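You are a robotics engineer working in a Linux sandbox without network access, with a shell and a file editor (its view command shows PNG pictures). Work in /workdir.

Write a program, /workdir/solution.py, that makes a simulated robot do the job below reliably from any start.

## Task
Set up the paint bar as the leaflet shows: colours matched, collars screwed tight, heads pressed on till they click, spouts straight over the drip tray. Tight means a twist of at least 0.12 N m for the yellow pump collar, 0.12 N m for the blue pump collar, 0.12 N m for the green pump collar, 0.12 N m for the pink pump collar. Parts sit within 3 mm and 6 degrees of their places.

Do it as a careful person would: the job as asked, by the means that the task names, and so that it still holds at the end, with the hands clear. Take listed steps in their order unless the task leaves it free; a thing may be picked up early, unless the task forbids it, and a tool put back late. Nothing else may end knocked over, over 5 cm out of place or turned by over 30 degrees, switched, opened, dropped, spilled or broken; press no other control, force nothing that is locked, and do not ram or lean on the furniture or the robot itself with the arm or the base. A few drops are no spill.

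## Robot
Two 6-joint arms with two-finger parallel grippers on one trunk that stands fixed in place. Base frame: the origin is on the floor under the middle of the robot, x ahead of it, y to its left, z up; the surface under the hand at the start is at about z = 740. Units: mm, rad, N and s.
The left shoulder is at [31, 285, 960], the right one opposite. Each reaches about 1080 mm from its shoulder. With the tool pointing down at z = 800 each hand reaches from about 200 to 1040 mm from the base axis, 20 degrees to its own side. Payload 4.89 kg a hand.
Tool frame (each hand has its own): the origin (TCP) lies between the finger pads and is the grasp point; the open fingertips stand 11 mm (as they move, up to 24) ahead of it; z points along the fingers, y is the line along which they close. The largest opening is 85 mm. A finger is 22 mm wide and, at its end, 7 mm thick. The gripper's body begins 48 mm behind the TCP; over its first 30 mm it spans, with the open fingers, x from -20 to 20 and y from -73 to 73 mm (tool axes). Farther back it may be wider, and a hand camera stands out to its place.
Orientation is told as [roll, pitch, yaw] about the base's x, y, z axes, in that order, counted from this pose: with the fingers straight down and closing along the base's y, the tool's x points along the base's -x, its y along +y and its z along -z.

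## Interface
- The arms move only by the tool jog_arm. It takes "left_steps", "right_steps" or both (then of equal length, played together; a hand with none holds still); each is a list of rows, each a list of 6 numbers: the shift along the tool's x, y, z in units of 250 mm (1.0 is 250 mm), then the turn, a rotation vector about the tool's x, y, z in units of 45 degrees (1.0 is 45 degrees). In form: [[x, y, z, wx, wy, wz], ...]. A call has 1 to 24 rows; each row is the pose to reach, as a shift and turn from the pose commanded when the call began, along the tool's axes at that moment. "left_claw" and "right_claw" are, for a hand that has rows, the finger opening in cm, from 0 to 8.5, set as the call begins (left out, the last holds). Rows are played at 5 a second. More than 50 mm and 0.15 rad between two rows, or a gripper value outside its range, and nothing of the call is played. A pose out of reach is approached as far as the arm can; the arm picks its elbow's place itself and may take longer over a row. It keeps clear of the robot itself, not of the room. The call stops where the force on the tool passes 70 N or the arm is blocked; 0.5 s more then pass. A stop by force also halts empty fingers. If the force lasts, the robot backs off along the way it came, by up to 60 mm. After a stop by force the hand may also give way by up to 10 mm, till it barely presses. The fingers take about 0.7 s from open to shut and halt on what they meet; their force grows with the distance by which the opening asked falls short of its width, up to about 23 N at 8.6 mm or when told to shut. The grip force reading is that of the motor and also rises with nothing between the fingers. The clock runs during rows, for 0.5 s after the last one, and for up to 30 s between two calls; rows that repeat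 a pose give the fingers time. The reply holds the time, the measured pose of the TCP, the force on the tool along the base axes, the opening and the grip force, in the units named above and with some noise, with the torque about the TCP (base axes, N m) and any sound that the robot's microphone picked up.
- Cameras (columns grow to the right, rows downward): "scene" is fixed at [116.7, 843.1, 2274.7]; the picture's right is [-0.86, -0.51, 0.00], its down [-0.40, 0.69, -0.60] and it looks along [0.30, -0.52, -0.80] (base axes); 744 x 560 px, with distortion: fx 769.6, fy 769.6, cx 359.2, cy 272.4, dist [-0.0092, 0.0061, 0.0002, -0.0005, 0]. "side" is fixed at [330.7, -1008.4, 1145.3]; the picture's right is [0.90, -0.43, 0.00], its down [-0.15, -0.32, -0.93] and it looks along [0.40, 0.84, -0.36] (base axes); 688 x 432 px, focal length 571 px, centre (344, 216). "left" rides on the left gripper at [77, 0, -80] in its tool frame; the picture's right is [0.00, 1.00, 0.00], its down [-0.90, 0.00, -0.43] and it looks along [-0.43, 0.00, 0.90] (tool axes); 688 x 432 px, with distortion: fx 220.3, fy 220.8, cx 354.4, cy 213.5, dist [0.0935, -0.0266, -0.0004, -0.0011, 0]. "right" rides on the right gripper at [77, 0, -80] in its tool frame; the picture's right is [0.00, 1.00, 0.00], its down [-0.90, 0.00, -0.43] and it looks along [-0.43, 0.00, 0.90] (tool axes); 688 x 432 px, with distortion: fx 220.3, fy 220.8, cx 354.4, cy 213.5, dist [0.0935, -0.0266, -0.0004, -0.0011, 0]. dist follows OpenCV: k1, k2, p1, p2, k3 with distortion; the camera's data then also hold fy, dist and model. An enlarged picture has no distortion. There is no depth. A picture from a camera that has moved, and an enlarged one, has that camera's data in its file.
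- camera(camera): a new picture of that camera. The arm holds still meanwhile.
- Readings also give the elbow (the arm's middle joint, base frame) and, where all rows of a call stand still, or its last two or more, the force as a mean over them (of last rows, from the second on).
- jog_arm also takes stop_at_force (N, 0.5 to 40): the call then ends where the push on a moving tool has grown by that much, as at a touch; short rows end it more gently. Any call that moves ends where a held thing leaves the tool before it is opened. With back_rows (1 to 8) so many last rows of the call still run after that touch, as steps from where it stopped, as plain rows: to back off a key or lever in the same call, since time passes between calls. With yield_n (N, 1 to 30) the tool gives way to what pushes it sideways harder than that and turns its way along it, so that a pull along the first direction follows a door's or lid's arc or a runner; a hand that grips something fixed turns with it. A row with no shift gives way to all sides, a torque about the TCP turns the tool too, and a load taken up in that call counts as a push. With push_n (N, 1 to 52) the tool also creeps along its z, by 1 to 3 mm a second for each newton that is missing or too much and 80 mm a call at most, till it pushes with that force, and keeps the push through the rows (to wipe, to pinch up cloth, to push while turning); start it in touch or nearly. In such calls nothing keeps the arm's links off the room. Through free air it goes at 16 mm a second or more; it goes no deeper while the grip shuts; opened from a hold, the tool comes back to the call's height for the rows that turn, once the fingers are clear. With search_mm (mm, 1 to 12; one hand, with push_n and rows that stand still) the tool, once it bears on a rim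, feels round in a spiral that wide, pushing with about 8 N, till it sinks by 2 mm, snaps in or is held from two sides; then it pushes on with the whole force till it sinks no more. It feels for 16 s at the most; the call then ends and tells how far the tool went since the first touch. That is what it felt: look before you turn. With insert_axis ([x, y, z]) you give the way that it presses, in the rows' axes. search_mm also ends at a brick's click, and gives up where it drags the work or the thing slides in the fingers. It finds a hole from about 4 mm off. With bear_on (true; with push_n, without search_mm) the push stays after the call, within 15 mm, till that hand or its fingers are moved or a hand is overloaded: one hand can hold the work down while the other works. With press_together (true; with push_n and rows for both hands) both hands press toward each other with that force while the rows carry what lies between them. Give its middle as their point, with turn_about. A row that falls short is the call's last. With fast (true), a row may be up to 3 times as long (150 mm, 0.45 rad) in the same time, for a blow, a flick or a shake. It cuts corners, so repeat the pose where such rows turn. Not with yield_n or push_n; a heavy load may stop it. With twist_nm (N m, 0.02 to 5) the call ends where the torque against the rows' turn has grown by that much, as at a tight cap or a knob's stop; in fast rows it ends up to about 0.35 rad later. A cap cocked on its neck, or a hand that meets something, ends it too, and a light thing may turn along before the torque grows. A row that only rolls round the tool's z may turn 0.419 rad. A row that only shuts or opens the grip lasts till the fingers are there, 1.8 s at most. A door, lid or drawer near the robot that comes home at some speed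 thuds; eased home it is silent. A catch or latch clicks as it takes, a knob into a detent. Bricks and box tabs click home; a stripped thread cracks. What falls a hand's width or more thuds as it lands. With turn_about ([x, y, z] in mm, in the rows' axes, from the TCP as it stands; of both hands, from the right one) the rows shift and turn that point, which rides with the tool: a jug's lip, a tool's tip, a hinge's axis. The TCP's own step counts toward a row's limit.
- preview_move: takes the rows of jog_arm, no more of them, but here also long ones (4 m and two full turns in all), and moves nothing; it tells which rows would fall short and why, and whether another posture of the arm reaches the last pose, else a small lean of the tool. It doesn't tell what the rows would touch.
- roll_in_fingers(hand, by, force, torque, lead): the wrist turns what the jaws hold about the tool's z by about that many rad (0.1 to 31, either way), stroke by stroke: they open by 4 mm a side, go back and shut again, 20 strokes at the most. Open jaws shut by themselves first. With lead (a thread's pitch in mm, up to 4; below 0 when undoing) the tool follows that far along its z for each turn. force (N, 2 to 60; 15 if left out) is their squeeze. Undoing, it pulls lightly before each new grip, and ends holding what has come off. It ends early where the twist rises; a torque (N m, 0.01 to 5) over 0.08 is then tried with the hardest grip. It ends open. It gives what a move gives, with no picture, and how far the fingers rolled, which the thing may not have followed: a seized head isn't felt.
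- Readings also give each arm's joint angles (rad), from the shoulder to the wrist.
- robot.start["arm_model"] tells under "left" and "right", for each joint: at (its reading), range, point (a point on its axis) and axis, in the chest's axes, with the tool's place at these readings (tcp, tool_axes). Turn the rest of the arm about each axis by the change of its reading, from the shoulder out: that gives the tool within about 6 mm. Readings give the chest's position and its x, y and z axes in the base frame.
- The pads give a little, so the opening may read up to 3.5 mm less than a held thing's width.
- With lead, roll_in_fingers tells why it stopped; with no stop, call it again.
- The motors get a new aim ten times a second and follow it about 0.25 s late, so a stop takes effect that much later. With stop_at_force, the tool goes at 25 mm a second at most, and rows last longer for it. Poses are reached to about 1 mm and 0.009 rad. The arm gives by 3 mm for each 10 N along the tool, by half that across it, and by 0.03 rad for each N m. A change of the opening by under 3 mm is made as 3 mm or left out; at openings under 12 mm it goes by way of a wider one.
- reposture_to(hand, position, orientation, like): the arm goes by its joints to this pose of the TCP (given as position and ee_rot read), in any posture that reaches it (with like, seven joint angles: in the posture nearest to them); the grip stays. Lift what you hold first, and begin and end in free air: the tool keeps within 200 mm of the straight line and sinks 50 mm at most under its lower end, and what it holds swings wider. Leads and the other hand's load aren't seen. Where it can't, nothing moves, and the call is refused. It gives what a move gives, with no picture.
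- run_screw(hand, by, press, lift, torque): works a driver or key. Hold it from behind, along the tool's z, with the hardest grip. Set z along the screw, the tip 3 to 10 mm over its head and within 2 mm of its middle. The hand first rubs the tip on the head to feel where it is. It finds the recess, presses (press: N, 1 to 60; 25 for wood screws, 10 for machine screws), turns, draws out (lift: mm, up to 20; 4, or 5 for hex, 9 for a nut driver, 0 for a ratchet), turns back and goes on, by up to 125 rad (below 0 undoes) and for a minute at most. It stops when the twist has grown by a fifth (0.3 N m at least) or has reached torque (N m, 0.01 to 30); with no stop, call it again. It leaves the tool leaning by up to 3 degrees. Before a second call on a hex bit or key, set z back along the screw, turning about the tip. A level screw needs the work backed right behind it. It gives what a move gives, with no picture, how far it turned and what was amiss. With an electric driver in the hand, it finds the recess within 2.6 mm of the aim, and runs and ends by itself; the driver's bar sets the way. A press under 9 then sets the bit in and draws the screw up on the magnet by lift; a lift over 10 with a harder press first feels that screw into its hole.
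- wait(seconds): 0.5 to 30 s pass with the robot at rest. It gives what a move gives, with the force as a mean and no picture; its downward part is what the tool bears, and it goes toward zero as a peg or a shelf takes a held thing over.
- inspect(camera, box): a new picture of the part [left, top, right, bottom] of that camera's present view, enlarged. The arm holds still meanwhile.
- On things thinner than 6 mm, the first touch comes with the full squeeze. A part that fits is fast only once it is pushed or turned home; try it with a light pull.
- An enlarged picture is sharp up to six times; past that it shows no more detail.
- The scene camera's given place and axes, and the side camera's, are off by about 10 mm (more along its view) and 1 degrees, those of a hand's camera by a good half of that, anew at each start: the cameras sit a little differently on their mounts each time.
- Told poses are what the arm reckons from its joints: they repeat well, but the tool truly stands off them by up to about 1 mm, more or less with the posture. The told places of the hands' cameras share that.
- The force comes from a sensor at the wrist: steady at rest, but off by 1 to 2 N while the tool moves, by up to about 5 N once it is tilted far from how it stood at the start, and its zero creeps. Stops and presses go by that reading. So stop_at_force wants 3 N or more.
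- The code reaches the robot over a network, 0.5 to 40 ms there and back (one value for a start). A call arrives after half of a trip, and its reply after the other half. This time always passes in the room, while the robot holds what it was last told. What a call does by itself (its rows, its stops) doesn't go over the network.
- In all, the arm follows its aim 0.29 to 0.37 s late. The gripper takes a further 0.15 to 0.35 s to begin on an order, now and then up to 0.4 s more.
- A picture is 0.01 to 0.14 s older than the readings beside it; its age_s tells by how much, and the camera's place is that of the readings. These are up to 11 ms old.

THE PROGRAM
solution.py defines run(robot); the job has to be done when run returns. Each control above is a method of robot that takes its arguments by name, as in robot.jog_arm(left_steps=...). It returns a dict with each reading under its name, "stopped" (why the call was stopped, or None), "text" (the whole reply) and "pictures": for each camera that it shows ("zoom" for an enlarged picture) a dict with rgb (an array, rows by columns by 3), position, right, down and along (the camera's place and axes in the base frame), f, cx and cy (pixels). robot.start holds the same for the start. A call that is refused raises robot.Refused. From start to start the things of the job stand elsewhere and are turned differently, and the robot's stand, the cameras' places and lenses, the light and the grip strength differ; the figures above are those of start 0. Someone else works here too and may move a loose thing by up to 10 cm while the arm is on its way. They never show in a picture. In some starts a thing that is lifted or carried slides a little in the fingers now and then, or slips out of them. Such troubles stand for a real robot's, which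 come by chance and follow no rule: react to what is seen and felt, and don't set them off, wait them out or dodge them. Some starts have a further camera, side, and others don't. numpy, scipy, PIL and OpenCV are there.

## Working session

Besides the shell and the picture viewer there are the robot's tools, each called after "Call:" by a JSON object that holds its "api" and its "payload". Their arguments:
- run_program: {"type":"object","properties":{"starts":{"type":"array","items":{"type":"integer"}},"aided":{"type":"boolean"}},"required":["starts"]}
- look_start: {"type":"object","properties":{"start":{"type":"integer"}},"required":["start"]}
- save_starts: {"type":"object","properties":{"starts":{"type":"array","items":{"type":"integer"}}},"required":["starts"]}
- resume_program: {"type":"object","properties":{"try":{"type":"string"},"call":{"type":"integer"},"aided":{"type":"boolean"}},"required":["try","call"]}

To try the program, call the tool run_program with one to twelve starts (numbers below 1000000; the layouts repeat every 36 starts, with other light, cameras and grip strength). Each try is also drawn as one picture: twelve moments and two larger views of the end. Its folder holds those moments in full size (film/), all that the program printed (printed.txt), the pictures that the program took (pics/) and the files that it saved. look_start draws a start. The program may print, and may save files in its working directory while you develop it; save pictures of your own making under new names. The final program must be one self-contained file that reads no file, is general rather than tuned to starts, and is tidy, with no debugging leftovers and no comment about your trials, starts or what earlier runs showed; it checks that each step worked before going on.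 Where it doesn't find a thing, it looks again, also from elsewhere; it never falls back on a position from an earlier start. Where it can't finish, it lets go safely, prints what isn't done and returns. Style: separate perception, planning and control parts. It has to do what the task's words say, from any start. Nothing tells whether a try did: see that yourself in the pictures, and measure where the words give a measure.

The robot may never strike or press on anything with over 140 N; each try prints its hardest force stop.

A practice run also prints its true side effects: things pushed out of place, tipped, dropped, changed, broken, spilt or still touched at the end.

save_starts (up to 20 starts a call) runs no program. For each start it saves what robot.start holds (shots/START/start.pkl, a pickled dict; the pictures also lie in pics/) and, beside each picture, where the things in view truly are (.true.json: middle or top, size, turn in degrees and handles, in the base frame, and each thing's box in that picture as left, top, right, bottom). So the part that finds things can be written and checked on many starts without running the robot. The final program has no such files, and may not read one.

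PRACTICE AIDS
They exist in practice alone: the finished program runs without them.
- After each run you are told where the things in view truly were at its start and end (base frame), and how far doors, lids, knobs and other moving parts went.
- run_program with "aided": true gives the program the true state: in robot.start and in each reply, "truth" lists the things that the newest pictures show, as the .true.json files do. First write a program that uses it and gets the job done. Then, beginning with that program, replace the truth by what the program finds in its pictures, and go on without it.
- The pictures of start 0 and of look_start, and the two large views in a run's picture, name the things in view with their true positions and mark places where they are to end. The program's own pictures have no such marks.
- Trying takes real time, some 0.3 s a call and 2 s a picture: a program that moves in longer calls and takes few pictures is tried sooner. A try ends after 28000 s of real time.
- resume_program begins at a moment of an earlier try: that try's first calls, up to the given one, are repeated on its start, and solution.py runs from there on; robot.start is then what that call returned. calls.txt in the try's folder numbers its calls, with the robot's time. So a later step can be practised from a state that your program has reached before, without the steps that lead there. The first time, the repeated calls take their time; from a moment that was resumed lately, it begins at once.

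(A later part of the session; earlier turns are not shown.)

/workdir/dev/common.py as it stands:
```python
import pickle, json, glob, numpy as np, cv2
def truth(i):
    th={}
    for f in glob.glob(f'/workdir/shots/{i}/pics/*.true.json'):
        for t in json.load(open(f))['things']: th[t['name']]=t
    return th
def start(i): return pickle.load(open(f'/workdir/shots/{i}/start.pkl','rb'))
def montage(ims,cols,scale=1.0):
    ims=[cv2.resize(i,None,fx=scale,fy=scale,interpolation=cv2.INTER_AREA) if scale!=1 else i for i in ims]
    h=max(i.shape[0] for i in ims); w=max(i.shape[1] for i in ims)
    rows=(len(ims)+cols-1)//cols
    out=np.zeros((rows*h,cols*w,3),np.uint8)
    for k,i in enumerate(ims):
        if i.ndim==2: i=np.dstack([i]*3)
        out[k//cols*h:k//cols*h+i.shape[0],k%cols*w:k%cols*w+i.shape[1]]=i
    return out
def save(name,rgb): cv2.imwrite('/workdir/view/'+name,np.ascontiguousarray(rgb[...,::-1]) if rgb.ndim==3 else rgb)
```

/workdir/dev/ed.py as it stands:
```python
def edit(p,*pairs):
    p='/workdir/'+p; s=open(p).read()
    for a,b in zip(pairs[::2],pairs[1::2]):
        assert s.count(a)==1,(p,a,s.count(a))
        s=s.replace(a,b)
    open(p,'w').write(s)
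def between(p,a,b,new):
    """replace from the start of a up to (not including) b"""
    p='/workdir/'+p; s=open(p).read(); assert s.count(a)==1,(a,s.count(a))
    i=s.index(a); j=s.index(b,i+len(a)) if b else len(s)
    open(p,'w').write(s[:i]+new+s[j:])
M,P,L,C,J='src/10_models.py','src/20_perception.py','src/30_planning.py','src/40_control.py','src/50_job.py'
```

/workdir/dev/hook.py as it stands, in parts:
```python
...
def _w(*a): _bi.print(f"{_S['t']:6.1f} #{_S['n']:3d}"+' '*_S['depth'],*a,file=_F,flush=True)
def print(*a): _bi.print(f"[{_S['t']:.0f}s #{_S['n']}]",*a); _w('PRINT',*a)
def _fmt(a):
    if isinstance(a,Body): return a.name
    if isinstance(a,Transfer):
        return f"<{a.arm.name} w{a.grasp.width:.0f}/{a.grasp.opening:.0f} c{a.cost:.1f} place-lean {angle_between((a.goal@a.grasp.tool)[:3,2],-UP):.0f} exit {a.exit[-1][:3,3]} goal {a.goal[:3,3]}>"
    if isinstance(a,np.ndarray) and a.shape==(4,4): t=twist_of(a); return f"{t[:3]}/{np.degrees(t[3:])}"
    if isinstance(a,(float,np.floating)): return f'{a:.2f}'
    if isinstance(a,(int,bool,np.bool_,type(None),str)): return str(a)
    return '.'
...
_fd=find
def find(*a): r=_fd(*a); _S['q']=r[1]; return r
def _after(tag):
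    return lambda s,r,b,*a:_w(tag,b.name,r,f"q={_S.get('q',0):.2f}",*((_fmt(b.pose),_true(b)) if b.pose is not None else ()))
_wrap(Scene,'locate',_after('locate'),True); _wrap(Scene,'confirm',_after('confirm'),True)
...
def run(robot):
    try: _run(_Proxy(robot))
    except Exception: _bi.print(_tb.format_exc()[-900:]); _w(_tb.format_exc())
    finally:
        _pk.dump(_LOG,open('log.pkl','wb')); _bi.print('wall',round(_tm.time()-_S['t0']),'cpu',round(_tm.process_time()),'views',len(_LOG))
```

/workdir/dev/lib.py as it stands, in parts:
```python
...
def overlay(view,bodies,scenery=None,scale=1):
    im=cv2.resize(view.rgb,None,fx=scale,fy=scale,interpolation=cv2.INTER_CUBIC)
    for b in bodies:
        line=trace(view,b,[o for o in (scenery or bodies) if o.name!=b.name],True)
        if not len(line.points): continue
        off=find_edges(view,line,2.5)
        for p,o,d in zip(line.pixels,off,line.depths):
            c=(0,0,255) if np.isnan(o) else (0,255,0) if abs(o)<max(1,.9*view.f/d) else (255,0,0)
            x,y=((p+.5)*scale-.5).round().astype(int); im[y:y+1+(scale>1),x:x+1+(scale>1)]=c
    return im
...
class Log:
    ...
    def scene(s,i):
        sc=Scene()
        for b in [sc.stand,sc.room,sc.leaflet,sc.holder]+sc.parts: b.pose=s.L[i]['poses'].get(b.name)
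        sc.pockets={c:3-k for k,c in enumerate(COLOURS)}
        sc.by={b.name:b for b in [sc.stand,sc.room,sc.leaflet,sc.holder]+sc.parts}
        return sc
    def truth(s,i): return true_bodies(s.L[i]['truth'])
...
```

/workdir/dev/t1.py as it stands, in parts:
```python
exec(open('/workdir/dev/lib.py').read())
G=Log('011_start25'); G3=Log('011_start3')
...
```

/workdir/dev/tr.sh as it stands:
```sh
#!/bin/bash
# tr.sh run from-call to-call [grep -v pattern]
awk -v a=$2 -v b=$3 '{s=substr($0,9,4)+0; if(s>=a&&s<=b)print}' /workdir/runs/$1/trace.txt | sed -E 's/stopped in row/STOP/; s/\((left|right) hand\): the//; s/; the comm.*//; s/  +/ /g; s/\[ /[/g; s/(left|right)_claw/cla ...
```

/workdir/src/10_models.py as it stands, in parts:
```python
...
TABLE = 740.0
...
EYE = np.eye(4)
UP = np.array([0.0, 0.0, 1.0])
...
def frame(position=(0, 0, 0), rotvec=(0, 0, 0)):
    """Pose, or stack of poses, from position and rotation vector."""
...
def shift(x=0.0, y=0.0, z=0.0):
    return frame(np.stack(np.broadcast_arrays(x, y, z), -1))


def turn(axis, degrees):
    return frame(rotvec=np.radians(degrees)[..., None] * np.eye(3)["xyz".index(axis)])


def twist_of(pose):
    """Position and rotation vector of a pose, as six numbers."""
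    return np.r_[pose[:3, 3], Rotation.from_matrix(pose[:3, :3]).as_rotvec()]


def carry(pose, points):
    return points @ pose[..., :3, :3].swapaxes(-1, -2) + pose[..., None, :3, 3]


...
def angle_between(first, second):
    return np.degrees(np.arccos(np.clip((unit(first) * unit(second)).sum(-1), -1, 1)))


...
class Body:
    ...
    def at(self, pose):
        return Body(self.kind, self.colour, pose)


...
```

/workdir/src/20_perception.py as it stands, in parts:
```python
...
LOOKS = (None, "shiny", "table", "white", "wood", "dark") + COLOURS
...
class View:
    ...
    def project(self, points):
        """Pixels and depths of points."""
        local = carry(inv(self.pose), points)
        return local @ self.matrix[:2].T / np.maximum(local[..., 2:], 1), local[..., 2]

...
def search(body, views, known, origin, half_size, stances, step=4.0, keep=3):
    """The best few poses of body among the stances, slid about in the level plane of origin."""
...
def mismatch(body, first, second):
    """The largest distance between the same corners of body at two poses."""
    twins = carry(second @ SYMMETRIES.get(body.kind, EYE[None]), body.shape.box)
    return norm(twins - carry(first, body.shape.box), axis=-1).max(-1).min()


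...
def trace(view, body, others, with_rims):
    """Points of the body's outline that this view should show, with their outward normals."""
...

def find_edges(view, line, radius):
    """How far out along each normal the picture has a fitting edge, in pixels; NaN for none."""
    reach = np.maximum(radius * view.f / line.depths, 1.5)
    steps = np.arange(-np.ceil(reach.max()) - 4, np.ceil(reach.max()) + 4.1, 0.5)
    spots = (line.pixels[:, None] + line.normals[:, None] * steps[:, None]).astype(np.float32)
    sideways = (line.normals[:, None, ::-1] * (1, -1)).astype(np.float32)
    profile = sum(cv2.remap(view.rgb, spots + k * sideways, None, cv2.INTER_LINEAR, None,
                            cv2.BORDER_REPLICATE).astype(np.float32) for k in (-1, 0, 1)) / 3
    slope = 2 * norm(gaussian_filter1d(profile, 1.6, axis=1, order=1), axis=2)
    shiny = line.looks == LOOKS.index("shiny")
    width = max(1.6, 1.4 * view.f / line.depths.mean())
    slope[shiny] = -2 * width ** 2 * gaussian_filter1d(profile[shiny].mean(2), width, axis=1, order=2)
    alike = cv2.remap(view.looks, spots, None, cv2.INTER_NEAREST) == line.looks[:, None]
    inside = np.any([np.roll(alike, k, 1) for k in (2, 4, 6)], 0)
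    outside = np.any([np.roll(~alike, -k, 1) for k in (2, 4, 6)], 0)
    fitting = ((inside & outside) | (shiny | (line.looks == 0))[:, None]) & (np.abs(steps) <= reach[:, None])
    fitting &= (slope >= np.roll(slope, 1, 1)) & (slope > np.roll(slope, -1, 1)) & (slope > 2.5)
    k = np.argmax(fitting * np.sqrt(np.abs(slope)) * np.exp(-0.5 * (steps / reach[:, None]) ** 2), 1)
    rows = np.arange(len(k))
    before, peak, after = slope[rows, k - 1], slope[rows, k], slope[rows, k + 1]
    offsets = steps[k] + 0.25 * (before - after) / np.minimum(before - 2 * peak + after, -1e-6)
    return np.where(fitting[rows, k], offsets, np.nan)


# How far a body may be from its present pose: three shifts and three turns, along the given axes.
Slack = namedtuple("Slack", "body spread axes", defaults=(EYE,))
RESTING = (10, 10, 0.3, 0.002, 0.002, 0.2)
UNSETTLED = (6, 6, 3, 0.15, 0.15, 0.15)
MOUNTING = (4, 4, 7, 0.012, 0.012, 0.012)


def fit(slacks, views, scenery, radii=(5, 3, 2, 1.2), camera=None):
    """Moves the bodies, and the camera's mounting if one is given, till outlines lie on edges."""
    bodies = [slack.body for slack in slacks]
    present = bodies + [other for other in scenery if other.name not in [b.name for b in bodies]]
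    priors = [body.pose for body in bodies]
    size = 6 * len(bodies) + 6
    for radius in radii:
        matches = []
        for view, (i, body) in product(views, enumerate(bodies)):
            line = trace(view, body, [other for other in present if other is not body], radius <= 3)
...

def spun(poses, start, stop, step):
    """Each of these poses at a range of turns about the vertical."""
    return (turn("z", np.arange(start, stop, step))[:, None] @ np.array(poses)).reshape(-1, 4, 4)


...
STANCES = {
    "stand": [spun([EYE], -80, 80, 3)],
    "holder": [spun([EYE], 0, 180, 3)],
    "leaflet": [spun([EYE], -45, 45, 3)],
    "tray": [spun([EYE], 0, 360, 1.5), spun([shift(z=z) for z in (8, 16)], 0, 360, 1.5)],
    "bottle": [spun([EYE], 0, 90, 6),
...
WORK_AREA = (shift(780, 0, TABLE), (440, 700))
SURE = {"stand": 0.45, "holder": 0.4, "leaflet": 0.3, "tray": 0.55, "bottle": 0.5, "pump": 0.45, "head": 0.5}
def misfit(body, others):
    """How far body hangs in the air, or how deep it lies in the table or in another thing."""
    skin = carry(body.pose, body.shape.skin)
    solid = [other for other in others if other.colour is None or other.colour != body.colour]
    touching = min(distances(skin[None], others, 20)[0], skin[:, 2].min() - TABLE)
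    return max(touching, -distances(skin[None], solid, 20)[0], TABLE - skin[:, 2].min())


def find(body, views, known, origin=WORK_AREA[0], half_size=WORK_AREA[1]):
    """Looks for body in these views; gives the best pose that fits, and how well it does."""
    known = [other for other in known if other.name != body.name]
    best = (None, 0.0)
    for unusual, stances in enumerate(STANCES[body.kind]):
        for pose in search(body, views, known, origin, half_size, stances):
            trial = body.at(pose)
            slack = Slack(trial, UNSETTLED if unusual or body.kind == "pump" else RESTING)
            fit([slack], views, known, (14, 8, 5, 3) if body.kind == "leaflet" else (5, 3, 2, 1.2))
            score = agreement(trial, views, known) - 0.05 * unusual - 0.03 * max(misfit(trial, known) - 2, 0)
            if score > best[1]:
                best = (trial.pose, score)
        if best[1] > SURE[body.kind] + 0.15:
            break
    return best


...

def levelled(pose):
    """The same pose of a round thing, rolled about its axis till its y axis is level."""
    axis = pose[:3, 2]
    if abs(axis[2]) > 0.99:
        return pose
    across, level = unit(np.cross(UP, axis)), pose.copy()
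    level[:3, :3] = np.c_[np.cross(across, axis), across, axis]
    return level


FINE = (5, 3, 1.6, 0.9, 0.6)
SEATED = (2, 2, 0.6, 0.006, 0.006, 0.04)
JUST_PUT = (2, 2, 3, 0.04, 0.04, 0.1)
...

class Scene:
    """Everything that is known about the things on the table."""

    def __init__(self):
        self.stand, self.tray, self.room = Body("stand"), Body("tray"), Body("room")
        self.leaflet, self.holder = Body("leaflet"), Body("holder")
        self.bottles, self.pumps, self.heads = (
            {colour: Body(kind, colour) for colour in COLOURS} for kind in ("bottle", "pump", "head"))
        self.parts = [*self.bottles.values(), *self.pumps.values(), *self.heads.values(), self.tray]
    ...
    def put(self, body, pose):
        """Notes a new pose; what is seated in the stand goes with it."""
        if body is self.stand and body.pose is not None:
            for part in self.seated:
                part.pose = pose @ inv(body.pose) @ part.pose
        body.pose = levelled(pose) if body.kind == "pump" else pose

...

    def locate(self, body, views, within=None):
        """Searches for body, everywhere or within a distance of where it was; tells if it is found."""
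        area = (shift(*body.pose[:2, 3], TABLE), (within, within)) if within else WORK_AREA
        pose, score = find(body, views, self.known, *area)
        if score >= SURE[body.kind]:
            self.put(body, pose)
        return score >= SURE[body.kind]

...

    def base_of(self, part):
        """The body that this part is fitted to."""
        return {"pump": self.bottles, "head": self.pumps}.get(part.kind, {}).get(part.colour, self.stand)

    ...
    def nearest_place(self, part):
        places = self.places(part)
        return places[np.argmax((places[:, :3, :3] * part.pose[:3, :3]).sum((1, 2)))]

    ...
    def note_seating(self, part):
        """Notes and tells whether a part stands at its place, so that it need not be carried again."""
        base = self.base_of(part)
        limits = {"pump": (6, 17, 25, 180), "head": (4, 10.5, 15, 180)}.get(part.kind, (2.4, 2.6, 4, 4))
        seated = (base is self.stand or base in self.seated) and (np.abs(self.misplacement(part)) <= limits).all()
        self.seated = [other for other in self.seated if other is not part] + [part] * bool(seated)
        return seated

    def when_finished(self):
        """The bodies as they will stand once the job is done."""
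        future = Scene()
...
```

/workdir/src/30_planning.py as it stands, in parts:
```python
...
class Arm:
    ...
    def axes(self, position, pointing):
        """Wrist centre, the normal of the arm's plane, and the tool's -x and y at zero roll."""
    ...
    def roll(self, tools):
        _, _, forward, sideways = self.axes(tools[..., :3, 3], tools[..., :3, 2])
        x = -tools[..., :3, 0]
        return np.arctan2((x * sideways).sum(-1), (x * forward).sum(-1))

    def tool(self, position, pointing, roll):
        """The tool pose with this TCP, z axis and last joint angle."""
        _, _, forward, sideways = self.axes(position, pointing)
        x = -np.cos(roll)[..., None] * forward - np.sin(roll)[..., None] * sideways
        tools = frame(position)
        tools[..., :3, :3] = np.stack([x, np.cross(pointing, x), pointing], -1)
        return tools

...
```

View /workdir/view/t1.png

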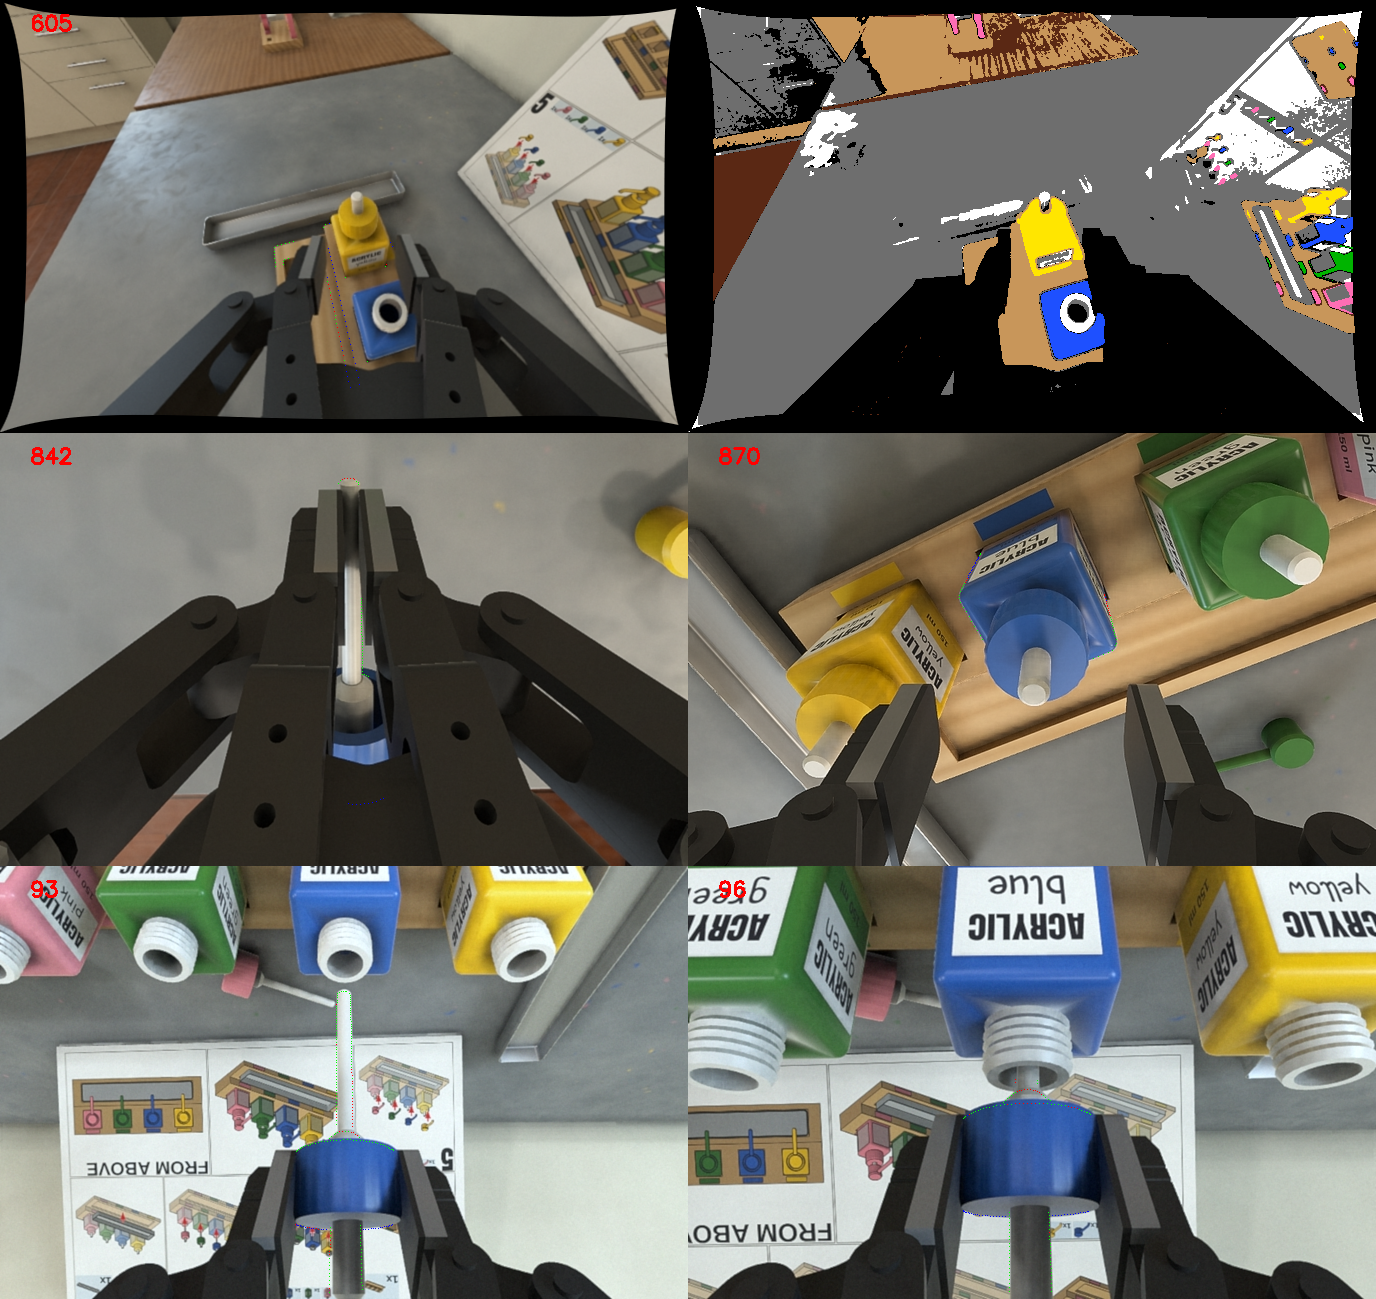

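```bash
cd /workdir && dev/tr.sh 011_start3 1072 1135 ' view | > .*[0-9] $' | head -50; dev/tr.sh 011_start25 328 336 ' view '
```

```text
2191.1 #1074 seat tray <left w2/24 c3.9 place-lean 0 exit [0. 0. 49.] goal [672.3 -39.6 748.3]>
2191.1 #1074 pick tray <left w2/24 c3.9 place-lean 0 exit [0. 0. 49.] goal [672.3 -39.6 748.3]>
2195.3 #1076 confirm tray True q=0.94 [813.8 176.1 739.9]/[-0.1 0.2 93.5] est-true [-0.2 0.1 -0.1] true [814.0, 176.0, 750.0] yaw 4.0 tilt 0
2198.7 #1078 confirm tray True q=0.90 [812.1 175.5 740.8]/[0.1 0.3 93.4] est-true [-1.8 -0.5 0.8] true [814.0, 176.0, 750.0] yaw 4.0 tilt 0
2210.9 #1084 insert tray
2210.9 #1084 line_up tray 10.30
2210.9 #1085 in_hand tray q=0.82 [-0. -1.1 -0.8]/[-0.2 0.1 -0. ] d [-0. -1. -0.9] est-true [-0.6 1.8 1. ] true [672.0, -41.0, 796.0] yaw -90.0 tilt 0
2210.9 #1085 confirm stand True q=0.89 [709. -40.2 739.7]/[0.1 -0.1 -0.1] est-true [-0.1 -0.3 -0.3] true [709.0, -40.0, 758.0] yaw -90.0 tilt 0
2215.2 #1088 > l 5 {saf: 4.5} [651.6, -40.1, 785.9] [-0.1 -0.3 -90.3] F [1.0, -0.1, 0.8] Tz -0.01 gap 2.7 STOP 4 force
2215.2 #1088 let_go
2221.0 #1092 confirm stand True q=0.84 [709.1 -40.9 739.8]/[0.6 -0.3 0.1] est-true [-0. -1. -0.2] true [709.0, -40.0, 758.0] yaw -90.0 tilt 0
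2221.0 #1092 confirm tray True q=0.91 [673.8 -42.4 753.4]/[-1.4 -3.9 -0.2] est-true [0.1 -0.1 0.4] true [673.0, -42.0, 763.0] yaw -90.0 tilt 1
2221.0 #1092 misplacement tray [1.6 5.1 4.1 0.3]
2221.0 #1092 PRINT the tray is not seen at its place
2221.0 #1092 look_for tray
2225.7 #1096 locate tray True q=0.65 [668.6 -42.4 758. ]/[-2.5 1.2 -179.3] est-true [-4.1 -0.6 5. ] true [673.0, -42.0, 763.0] yaw -90.0 tilt 1
2225.7 #1096 misplacement tray [4.4 9.8 1.8 0.6]
2225.7 #1096 seat tray <left w2/24 c3.7 place-lean 1 exit [0. 0. 49.] goal [672.9 -41. 748.3]>
2225.7 #1096 pick tray <left w2/24 c3.7 place-lean 1 exit [0. 0. 49.] goal [672.9 -41. 748.3]>
2229.5 #1098 confirm tray True q=0.88 [671. -41.2 758.3]/[-2.5 0.8 -179.9] est-true [-1.7 0.7 5.3] true [673.0, -42.0, 763.0] yaw -90.0 tilt 1
2232.8 #1100 confirm tray True q=0.71 [672. -41.3 757.8]/[2.5 -0.7 179.7] est-true [-0.7 0.6 4.8] true [673.0, -42.0, 763.0] yaw -90.0 tilt 1
2240.4 #1105 insert tray
2240.4 #1105 line_up tray 10.30
2240.4 #1106 in_hand tray q=0.54 [12. -1. 29.6]/[-0.2 -0.1 -0.2] d [12. -0.8 29.6] est-true [0.6 13.6 -22.8] true [672.0, -42.0, 789.0] yaw -90.0 tilt 1
2240.4 #1106 confirm stand True q=0.82 [709.2 -40.1 739.4]/[0.4 -0.2 -0. ] est-true [0.2 -0.2 -0.6] true [709.0, -40.0, 758.0] yaw -90.0 tilt 0
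2244.2 #1108 let_go
2250.4 #1112 confirm stand True q=0.78 [709.4 -40.7 739.4]/[0.6 -0.3 0.1] est-true [0.3 -0.9 -0.6] true [709.0, -40.0, 758.0] yaw -90.0 tilt 0
2250.4 #1112 confirm tray True q=0.84 [673. -41.2 753.9]/[5.3 -2. -179.9] est-true [0.4 12. 0.9] true [672.0, -53.0, 763.0] yaw -90.0 tilt 1
2250.4 #1112 misplacement tray [0.4 5.9 3.6 0.1]
2250.4 #1112 PRINT the tray is not seen at its place
2250.4 #1112 look_for tray
2255.1 #1116 locate tray True q=0.62 [668.4 -52.4 758.1]/[0.8 1.1 1.1] est-true [-3.4 0.4 5.1] true [672.0, -53.0, 763.0] yaw -90.0 tilt 1
2255.1 #1116 misplacement tray [12.5 10.3 1.4 1. ]
2255.1 #1116 seat tray <left w2/24 c3.7 place-lean 1 exit [0. 0. 49.] goal [673.3 -40.8 748. ]>
2255.1 #1116 pick tray <left w2/24 c3.7 place-lean 1 exit [0. 0. 49.] goal [673.3 -40.8 748. ]>
2259.0 #1118 confirm tray True q=0.92 [670.6 -50.8 759. ]/[0.6 1.1 0.4] est-true [-1.2 2.1 6. ] true [672.0, -53.0, 763.0] yaw -90.0 tilt 1
2262.3 #1120 confirm tray True q=0.67 [671.7 -51.3 758.7]/[0.6 1.2 -0.1] est-true [-0.1 1.6 5.7] true [672.0, -53.0, 763.0] yaw -90.0 tilt 1
2269.5 #1125 insert tray
2269.5 #1125 line_up tray 10.30
2269.5 #1126 in_hand tray q=0.52 [-0. -1. 29.5]/[-0.2 -0. -0.1] d [0. -0.9 29.4] est-true [0.1 1.4 -22.6] true [672.0, -42.0, 789.0] yaw -90.0 tilt 2
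2269.5 #1126 confirm stand True q=0.87 [709. -40.2 739.4]/[0.5 -0.2 -0.1] est-true [-0. -0.4 -0.6] true [709.0, -40.0, 758.0] yaw -90.0 tilt 0
2273.2 #1128 let_go
2279.0 #1132 confirm stand True q=0.81 [709.2 -40.8 739.8]/[0.6 -0.3 0.1] est-true [0.1 -1. -0.2] true [709.0, -40.0, 758.0] yaw -90.0 tilt 0
2279.0 #1132 confirm tray True q=0.89 [673.4 -42. 753.4]/[-1.3 -4.9 0. ] est-true [0.6 0.2 0.4] true [672.0, -42.0, 763.0] yaw -90.0 tilt 1
2279.0 #1132 misplacement tray [1.1 5.2 5.1 0.1]
2279.0 #1132 PRINT the tray is not seen at its place
2279.0 #1132 look_for tray
 714.1 #328 > l 1 {claw: 8.5} [470.3, 490.4, 1089.4] [-0.1 -10. 0. ] F [0.8, -0.2, -0.6] Tz 0.0 gap 85.3 
 715.2 #329 > l 2 [470.3, 490.3, 1089.4] [-0.1 -10. 0. ] F [0.9, -0.3, -0.4] Tz 0.0 gap 85.3 
 716.3 #330 > l 2 [470.3, 490.4, 1089.4] [-0.1 -10. 0. ] F [1.0, -0.4, -0.3] Tz 0.0 gap 85.3 
 717.6 #331 > l 3 [459.5, 490.4, 1148.2] [-0.1 -10.1 0. ] F [0.5, 1.0, -0.5] Tz -0.04 gap 85.3 
 717.6 #331 seat green pump <right w33/50 c8.8 place-lean 45 exit [0. 0. 49.] goal [841.8 70.6 849.3]>
 717.6 #331 pick green pump <right w33/50 c8.8 place-lean 45 exit [0. 0. 49.] goal [841.8 70.6 849.3]>
 717.6 #331 park
 719.1 #332 > l 3 {claw: 8.5} [469.8, 490.0, 1090.9] [-0.1 -10. 0. ] F [0.3, 0.5, -0.1] Tz 0.0 gap 85.3 
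 723.5 #333 > r 18 {claw: 5.0} [671.3, -319.2, 804.5] [-0.4 49.4 -94.4] F [-0.8, 0.0, 0.1] Tz -0.07 gap 50.3 
 723.5 #334 confirm green pump True q=0.81 [675.5 -262.7 755.8]/[69. 67. -71.5] est-true [-0.7 -0.7 -1.1] true [677.0, -237.0, 756.0] yaw -1.0 tilt 88
 723.5 #334 PRINT something has moved at the green pump
 723.5 #334 seat green pump <right w33/50 c6.6 place-lean 35 exit [0. 0. 49.] goal [841.8 70.6 849.3]>
 723.5 #334 pick green pump <right w33/50 c6.6 place-lean 35 exit [0. 0. 49.] goal [841.8 70.6 849.3]>
 724.9 #335 > r 2 {claw: 5.0} [673.7, -321.8, 800.4] [-0.1 52.7 -92.1] F [-1.0, 0.3, -0.6] Tz -0.13 gap 50.3 
 724.9 #336 confirm green pump True q=0.80 [675.6 -262.4 755.5]/[68.6 66.9 -71.5] est-true [-0.7 -0.4 -1.5] true [677.0, -237.0, 756.0] yaw -1.0 tilt 88
```

```bash
cd /workdir && python - <<'EOF'
exec(open('dev/ed.py').read())
between(P,'''def find_edges(''','''def spun(''','''def find_edges(view, line, radius):
    """How far out along each normal the picture has an edge, in pixels, and what that edge is worth.

    An edge at which the expected look ends is worth 1, any other less, and no edge nothing."""
    reach = np.maximum(radius * view.f / line.depths, 1.5)
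    steps = np.arange(-np.ceil(reach.max()) - 4, np.ceil(reach.max()) + 4.1, 0.5)
    spots = (line.pixels[:, None] + line.normals[:, None] * steps[:, None]).astype(np.float32)
    sideways = (line.normals[:, None, ::-1] * (1, -1)).astype(np.float32)
    profile = sum(cv2.remap(view.rgb, spots + k * sideways, None, cv2.INTER_LINEAR, None,
                            cv2.BORDER_REPLICATE).astype(np.float32) for k in (-1, 0, 1)) / 3
    slope = 2 * norm(gaussian_filter1d(profile, 1.6, axis=1, order=1), axis=2)
    shiny = line.looks == LOOKS.index("shiny")
    width = max(1.6, 1.4 * view.f / line.depths.mean())
    slope[shiny] = -2 * width ** 2 * gaussian_filter1d(profile[shiny].mean(2), width, axis=1, order=2)
    alike = cv2.remap(view.looks, spots, None, cv2.INTER_NEAREST) == line.looks[:, None]
    inside = np.any([np.roll(alike, k, 1) for k in (2, 4, 6)], 0)
    outside = np.any([np.roll(~alike, -k, 1) for k in (2, 4, 6)], 0)
    worth = np.where((inside & outside) | (shiny | (line.looks == 0))[:, None], 1, 0.5 * (radius <= 3))
    worth *= (slope >= np.roll(slope, 1, 1)) & (slope > np.roll(slope, -1, 1)) & (slope > 2.5)
    worth *= np.abs(steps) <= reach[:, None]
    k = np.argmax(worth * np.sqrt(np.abs(slope)) * np.exp(-0.5 * (steps / reach[:, None]) ** 2), 1)
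    rows = np.arange(len(k))
    before, peak, after = slope[rows, k - 1], slope[rows, k], slope[rows, k + 1]
    bend = np.minimum(before - 2 * peak + after, -1e-6)
    return steps[k] + np.clip(0.25 * (before - after) / bend, -0.5, 0.5), worth[rows, k]


def traces(bodies, views, scenery, with_rims):
    """Yields view, body and trace for each of the bodies that shows in each of the views."""
    names = [body.name for body in bodies]
    present = bodies + [other for other in scenery if other.name not in names]
    for view, body in product(views, bodies):
        line = trace(view, body, [other for other in present if other is not body], with_rims)
        if len(line.points):
            yield view, body, line


# Spreads: how far a thing may be from where it is thought to be, as three shifts and three turns.
RESTING = (8, 8, 0.3, 0.002, 0.002, 0.15)
LYING = (5, 5, 1, 0.1, 0.1, 0.1)
UNSETTLED = (6, 6, 3, 0.15, 0.15, 0.15)
UNMOVED = (0.6, 0.6, 0.3, 0.002, 0.002, 0.004)
JUST_PUT = (2, 2, 3, 0.04, 0.04, 0.1)
PUT_LEVEL = (2, 2, 3, 0.01, 0.01, 0.02)
GRIPPED = (1.5, 0.6, 1.5, 0.01, 0.02, 0.01)
SLIPPED = (4, 0.8, 4, 0.015, 0.15, 0.015)
MOUNTING = (4, 4, 7, 0.012, 0.012, 0.012)
# Search radii of the rounds of a fit.
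COARSE, NEAR, FINE = (5, 3, 2, 1.2), (2, 1.2, 0.7), (5, 3, 1.6, 0.9, 0.6)


def fit(bodies, spread, views, scenery, radii=COARSE, axes=EYE, camera=None):
    """Moves the bodies as one, and the camera's mounting if one is given, till outlines lie on edges."""
    prior = bodies[0].pose
    stiffness = np.zeros((12, 12))
    stiffness[:6, :6] = np.kron(np.eye(2), axes[:3, :3].T) / np.array(spread)[:, None]
    stiffness[6:, 6:] = np.diag(1 / np.array(MOUNTING))
    for radius in radii:
        matches = []
        for view, body, line in traces(bodies, views, scenery, radius <= 3):
            offsets, worth = find_edges(view, line, radius)
            trust = worth * min(1, np.sqrt(60 / max(worth.sum(), 1)))
            matches.append((view, body, line, line.pixels + line.normals * offsets[:, None], trust))
        for _ in range(4):
            centre = bodies[0].pose[:3, 3]
            strayed = np.r_[centre - prior[:3, 3], twist_of(bodies[0].pose @ inv(prior))[3:],
                            twist_of(camera.correction if camera else EYE)]
            rows, errors = [stiffness], [stiffness @ strayed]
            for view, body, line, targets, trust in matches:
                world, eye = carry(body.pose, line.points), view.pose
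                pixels, depths = view.project(world)
                error = ((pixels - targets) * line.normals).sum(1)
                slope = np.c_[line.normals * view.f, -((pixels - view.matrix[:2, 2]) * line.normals).sum(1)]
                slope /= depths[:, None]
                pull = slope @ eye[:3, :3].T
                mounting = -np.c_[slope, np.cross(carry(inv(eye), world), slope)] * (view.camera is camera)
                weight = trust / np.hypot(1, error / np.maximum(0.3 * radius * view.f / depths, 0.5))
                rows.append(np.c_[pull, np.cross(world - centre, pull), mounting] * weight[:, None])
                errors.append(error * weight)
            rows, errors = np.concatenate(rows), np.concatenate(errors)
            move, rotvec, *remount = -np.linalg.solve(rows.T @ rows, rows.T @ errors).reshape(4, 3)
            for body in bodies:
                body.pose = frame(centre + move, rotvec) @ frame(-centre) @ body.pose
            if camera:
                camera.correction = camera.correction @ frame(*remount)


def agreement(bodies, views, scenery):
    """The share of the bodies' outlines, as far as they should show, that lies on edges."""
    hits, length = 0.0, 0.0
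    for view, _, line in traces(bodies, views, scenery, True):
        offsets, worth = find_edges(view, line, 2.5)
        hits += worth[np.abs(offsets) < np.maximum(0.9 * view.f / line.depths, 1.0)].sum()
        length += len(offsets)
    return hits / (length + 10)


def refine(bodies, start, spread, views, scenery, radii, axes=EYE):
    """Fits copies of the bodies, beginning with the first at start; gives the agreement and its pose."""
    trial = [body.at(start @ inv(bodies[0].pose) @ body.pose) for body in bodies]
    fit(trial, spread, views, scenery, radii, axes)
    return agreement(trial, views, scenery), trial[0].pose


def best_of(entries):
    """The entry with the highest first item."""
    return max(entries, key=lambda entry: entry[0])


''')
between(P,'''def find(body, views, known,''','''def levelled(''','''def spread_of(body):
    """How freely a body at its present pose may have shifted and turned."""
    if body.kind == "pump":
        return LYING if body.pose[2, 3] < TABLE + 19 else UNSETTLED
    return RESTING if body.pose[2, 3] < TABLE + 3 and body.pose[2, 2] > 0.998 else UNSETTLED


def find(body, views, known, hints, origin, half_size):
    """Looks for body at the hinted poses and round origin; gives the best score and pose."""
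    known = [other for other in known if other.name != body.name]
    radii = (14, 8, 5, 3) if body.kind == "leaflet" else COARSE

    def rated(start, handicap):
        trial = body.at(start)
        score, trial.pose = refine([trial], start, spread_of(trial), views, known, radii)
        return score - handicap - 0.03 * max(misfit(trial, known) - 2, 0), trial.pose

    tries = [(0.0, None)] + [rated(hint, 0) for hint in hints]
    for unusual, stances in enumerate(STANCES[body.kind]):
        if not unusual or best_of(tries)[0] < SURE[body.kind] + 0.2:
            tries += [rated(pose, 0.05 * unusual) for pose in search(body, views, known, origin, half_size, stances)]
    return best_of(tries)


def calibrate(camera, stand, views):
    """Learns the camera's mounting from its views of the stand."""
    own = [view for view in views if view.camera is camera]
    fit([stand], RESTING, own, [], (16, 12, 9, 6, 4, 3, 2, 1.5, 1.2), camera=camera)
    return agreement([stand], own, [])


''')
between(P,'''FINE = (5, 3, 1.6, 0.9, 0.6)
SEATED''','''class Scene''','')
between(P,'''    def locate(self''','''    def base_of(''','''    def group(self, body):
        """A body, with what moves when it does."""
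        return [body] + (self.seated if body is self.stand else [])

    def locate(self, body, views, within=None):
        """Searches for body, everywhere or within a distance of where it was; tells if it is found."""
        area = (shift(*body.pose[:2, 3], TABLE), (within, within)) if within else WORK_AREA
        hints = [] if body.pose is None else [body.pose]
        if hints and body in self.parts and self.base_of(body) in [self.stand] + self.seated:
            heights = {"pump": (0, 7, 13), "head": (0, 7.5), "tray": (0, 4)}.get(body.kind, (0,))
            hints += [shift(z=height) @ self.nearest_place(body) for height in heights]
        if hints and body is self.tray:
            hints += list(body.pose @ shift(y=np.array([-16, -8, 8, 16])))
        scenery = [other for other in self.known if other not in self.group(body)[1:]]
        score, pose = find(body, views, scenery, hints, *area)
        if score >= SURE[body.kind]:
            self.put(body, pose)
        return score >= SURE[body.kind]

    def confirm(self, body, view, spread=None):
        """Refines the pose of body from one view; gives the agreement, or 0 if it is not about there."""
        group = self.group(body)
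        if body is self.stand or spread is UNMOVED:
            score, pose = refine(group, body.pose, UNMOVED, [view], self.known, NEAR)
            if score < 0.7 and body is self.stand:
                moved, shifted = refine(group, body.pose, RESTING, [view], self.known, FINE)
                score, pose = (moved, shifted) if moved > max(score + 0.15, 0.55) else (score, pose)
        else:
            score, pose = refine(group, body.pose, spread or spread_of(body), [view], self.known, FINE)
        if score < SURE[body.kind] - 0.05:
            return 0.0
        self.put(body, pose)
        return score

    def follow_moves(self, view, besides):
        """Finds other loose things again that this view should show and does not; tells if any has moved."""
        moved = False
        for body in [self.stand, self.holder] + self.parts:
            if body.pose is None or body in self.seated or body is besides:
                continue
            group, before = self.group(body), body.pose
            shown = sum((line.depths < 400).sum() for _, _, line in traces(group, [view], self.known, False))
            if shown > 40 and agreement(group, [view], self.known) < 0.3 and not self.confirm(body, view):
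                if self.locate(body, [view], 140) and agreement(group, [view], self.known) < SURE[body.kind] + 0.15:
                    self.put(body, before)
            moved |= mismatch(body, before, body.pose) > 6
        return moved

    def in_hand(self, body, view, held):
        """The pose of a held body in the tool frame, given where it was; None if it is not seen."""
        def refined(slip, spread, radii):
            return refine([body], view.tool @ slip @ held, spread, [view], self.known, radii, view.tool)

        score, pose = refined(EYE, GRIPPED, NEAR)
        if score < 0.8:
            pads = held[:3, 3] * (1, 0, 1) if body.kind in ("pump", "head") else UP * 12
            slips = [frame(pads + (x, 0, z)) @ turn("y", angle) @ frame(-pads) for x, z, angle in
                     product((0, -10, 10), range(0, 41 if body.kind == "bottle" else 11, 10), (0, -20, 20))]
            better, slipped = best_of(refined(slip, SLIPPED, (8,) + FINE) for slip in slips)
            if better > max(score + 0.1, 0.55):
                score, pose = better, slipped
        return inv(view.tool) @ pose if score > 0.35 else None

''')
edit(P,'''        self.seated = [other for other in self.seated if other is not part] + [part] * bool(seated)
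        return seated
''','''        self.seated = [other for other in self.seated if other is not part] + [part] * bool(seated)
        if seated and part.kind in ("bottle", "tray"):
            part.pose = self.nearest_place(part)
        return seated
''')
edit('dev/hook.py','''def find(*a): r=_fd(*a); _S['q']=r[1]; return r''','''def find(*a): r=_fd(*a); _S['q']=r[0]; return r''',
'''def print(*a): _bi.print(f"[{_S['t']:.0f}s #{_S['n']}]",*a); _w('PRINT',*a)''','''class _Abort(Exception): pass
def print(*a):
    _bi.print(f"[{_S['t']:.0f}s #{_S['n']}]",*a); _w('PRINT',*a); _S['p']=_S.get('p',0)+(1+2*('not to be seen' in str(a[0])))*('moved' not in str(a[0]))
    if (_S['p']>7 or _S['t']>1300) and 'done' not in str(a[0]) and 'set up' not in str(a[0]): raise _Abort()''',
'''    except Exception: _bi.print''','''    except _Abort: _bi.print('ABORT')
    except Exception: _bi.print''',
'''lambda s,r,b,*a:_w(tag,b.name,r,f"q''','''lambda s,r,b,*a:_w(tag,b.name,_fmt(r),f"q''')
edit('dev/lib.py','''        off=find_edges(view,line,2.5)
''','''        off,w=find_edges(view,line,2.5); off[w==0]=np.nan
''')
EOF
cat > dev/t3.py <<'EOF'
# replay in-hand fits and confirms on logged views
exec(open('/workdir/dev/lib.py').read())
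def err(b,P,T):
    c=np.array({'bottle':(0,0,0),'pump':(0,0,-25),'head':(0,0,10),'tray':(0,0,10)}.get(b.kind,(0,0,0)))
    return f"{(carry(P,c)-carry(T.pose,c))[0].round(1)} {angle_between(P[:3,2],T.pose[:3,2]):.0f}"
for r in sys.argv[1:]:
    G=Log(r)
    for i,l in enumerate(G.L):
        if l['load'] and 'tray' not in l['load'][0] and not G.L[i-1]['load']:
            v=G.view(i); sc=G.scene(i); b=sc.by[l['load'][0]]; held=l['load'][1]; T=G.truth(i)[b.name]; t0=time.time()
            q0,p0=refine([b],v.tool@held,GRIPPED,[v],sc.known,NEAR,v.tool)
            h=sc.in_hand(b,v,held)
            print(r[4:],l['n'],b.name,'nom',err(b,v.tool@held,T),f'| tight {q0:.2f}',err(b,p0,T),'| out',h is not None and (f'{agreement([b.at(v.tool@h)],[v],sc.known):.2f} '+err(b,v.tool@h,T)),f'{time.time()-t0:.1f}s')
EOF
python dev/t3.py 009_start25 011_start3 011_start17 011_start25
```

```text
start25 34 green bottle nom [ 0.7  0.1 -0.3] 0 | tight 0.81 [1.5 0.4 0.4] 0 | out 0.81 [1.5 0.4 0.4] 0 0.0s
start25 56 blue bottle nom [-1.4 -0.7 28.1] 0 | tight 0.46 [ 0.6  0.3 26.1] 1 | out 0.85 [-0.1  0.1  0.5] 0 1.8s
start25 78 blue bottle nom [-0.  -0.5  4.1] 1 | tight 0.76 [1.7 0.6 1.7] 1 | out 0.76 [1.7 0.6 1.7] 1 1.8s
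start25 102 pink bottle nom [ 0.7 -0.5  1.2] 0 | tight 0.82 [-0.1 -0.1  0.6] 0 | out 0.82 [-0.1 -0.1  0.6] 0 0.0s
start25 130 yellow bottle nom [ 0.1 -1.4  0.8] 1 | tight 0.91 [-0.  -0.1  0.6] 0 | out 0.91 [-0.  -0.1  0.6] 0 0.1s
start3 33 blue bottle nom [-0.9 -0.7  0.3] 1 | tight 0.80 [-0.6 -1.2 -0.6] 1 | out 0.80 [-0.6 -1.2 -0.6] 1 0.0s
start3 47 green bottle nom [ 0.1 -0.1  0. ] 0 | tight 0.78 [ 0.8 -0.2 -0.6] 0 | out 0.78 [ 0.8 -0.2 -0.6] 0 1.7s
start3 62 yellow bottle nom [-0.7 -0.4  0.9] 0 | tight 0.87 [ 0.2 -0.6 -0.3] 0 | out 0.87 [ 0.2 -0.6 -0.3] 0 0.0s
start3 77 pink bottle nom [-0.7 -0.5 -0. ] 0 | tight 0.88 [-0.6 -0.4 -0.2] 0 | out 0.88 [-0.6 -0.4 -0.2] 0 0.1s
start3 93 blue pump nom [-0.5 -0.1  1.1] 1 | tight 0.82 [-1.1  0.4 -0.1] 0 | out 0.82 [-1.1  0.4 -0.1] 0 0.0s
start3 340 green pump nom [ 0.3 -0.8  1. ] 0 | tight 0.89 [-1.   0.1 -0. ] 0 | out 0.89 [-1.   0.1 -0. ] 0 0.0s
start3 583 yellow pump nom [-0.2 -0.6  2.6] 1 | tight 0.83 [ 1.1 -0.9 -0.1] 0 | out 0.83 [ 1.1 -0.9 -0.1] 0 0.1s
start3 828 pink pump nom [0.4 0.3 1.2] 1 | tight 0.90 [ 1.  -0.5  0.6] 1 | out 0.90 [ 1.  -0.5  0.6] 1 0.0s
start3 841 pink pump nom [-0.2 -0.3  2.1] 1 | tight 0.88 [-0.7  0.7  0.6] 1 | out 0.88 [-0.7  0.7  0.6] 1 0.0s
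start17 33 pink bottle nom [-1.4 -1.1  0.3] 0 | tight 0.81 [-0.8  0.6 -0.2] 0 | out 0.81 [-0.8  0.6 -0.2] 0 0.0s
start17 47 blue bottle nom [ 0.1 -0.3 -0.1] 0 | tight 0.81 [-0.   1.2 -0.3] 0 | out 0.81 [-0.   1.2 -0.3] 0 0.0s
start17 62 green bottle nom [ 0.3 -0.7  0. ] 0 | tight 0.77 [ 0.3  0.2 -0. ] 1 | out 0.77 [ 0.3  0.2 -0. ] 1 1.8s
start17 76 yellow bottle nom [ 1.8 -0.7  0.3] 2 | tight 0.80 [0.7 1.2 0. ] 2 | out 0.80 [0.7 1.2 0. ] 2 1.8s
start17 90 yellow pump nom [ 1.1 -0.4  0.7] 1 | tight 0.85 [0.2 1.1 0.3] 1 | out 0.85 [0.2 1.1 0.3] 1 0.0s
start17 332 blue pump nom [-0.3  0.1  1.6] 0 | tight 0.84 [-1.8  0.5  0.1] 0 | out 0.84 [-1.8  0.5  0.1] 0 0.1s
start17 572 green pump nom [-0.2  0.1 -0.6] 1 | tight 0.81 [ 0.5  0.4 -4. ] 1 | out 0.81 [ 0.5  0.4 -4. ] 1 0.1s
start17 812 pink pump nom [-1.3 -0.7 -0.4] 1 | tight 0.90 [-0.7 -0.8  0.1] 1 | out 0.90 [-0.7 -0.8  0.1] 1 0.1s
start17 826 pink pump nom [-1.2  0.1  1.3] 0 | tight 0.85 [-1.8  0.4 -0.4] 0 | out 0.85 [-1.8  0.4 -0.4] 0 0.0s
start25 46 green bottle nom [ 1.6 -0.6  5.1] 1 | tight 0.50 [2.2 0.  4.3] 1 | out 0.83 [ 3.1 -0.   0.2] 2 1.7s
start25 60 blue bottle nom [ 0.7 -0.2  0.9] 0 | tight 0.82 [1.3 0.2 0.5] 0 | out 0.82 [1.3 0.2 0.5] 0 0.0s
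start25 74 yellow bottle nom [0.4 0.  0.8] 1 | tight 0.85 [0.7 0.6 0.9] 1 | out 0.85 [0.7 0.6 0.9] 1 0.0s
start25 88 pink bottle nom [ 0.3 -0.4  0.7] 0 | tight 0.82 [0.8 0.2 1.3] 0 | out 0.82 [0.8 0.2 1.3] 0 0.0s
start25 102 pink pump nom [ 0.  -0.1  1.3] 1 | tight 0.81 [1.  0.6 1.3] 0 | out 0.81 [1.  0.6 1.3] 0 0.0s
start25 343 green pump nom [-13.8   8.   -1.3] 20 | tight 0.46 [-13.9   7.2  -1. ] 21 | out 0.92 [-0.7 -0.3 -0.2] 40 0.7s
start25 597 yellow pump nom [-0.2  1.9  1.3] 1 | tight 0.58 [-0.6  3.2  3.2] 4 | out 0.82 [ 2.8 11.1 -8.2] 16 0.8s
start25 842 blue pump nom [ 0.1 -0.2  1. ] 1 | tight 0.55 [-1.9  0.4 -1. ] 2 | out 0.73 [-7.1  0.4 -2.5] 33 0.5s
start25 857 blue pump nom [1.  0.3 2.1] 1 | tight 0.85 [ 0.2 -0.7  0.1] 1 | out 0.85 [ 0.2 -0.7  0.1] 1 0.0s
```

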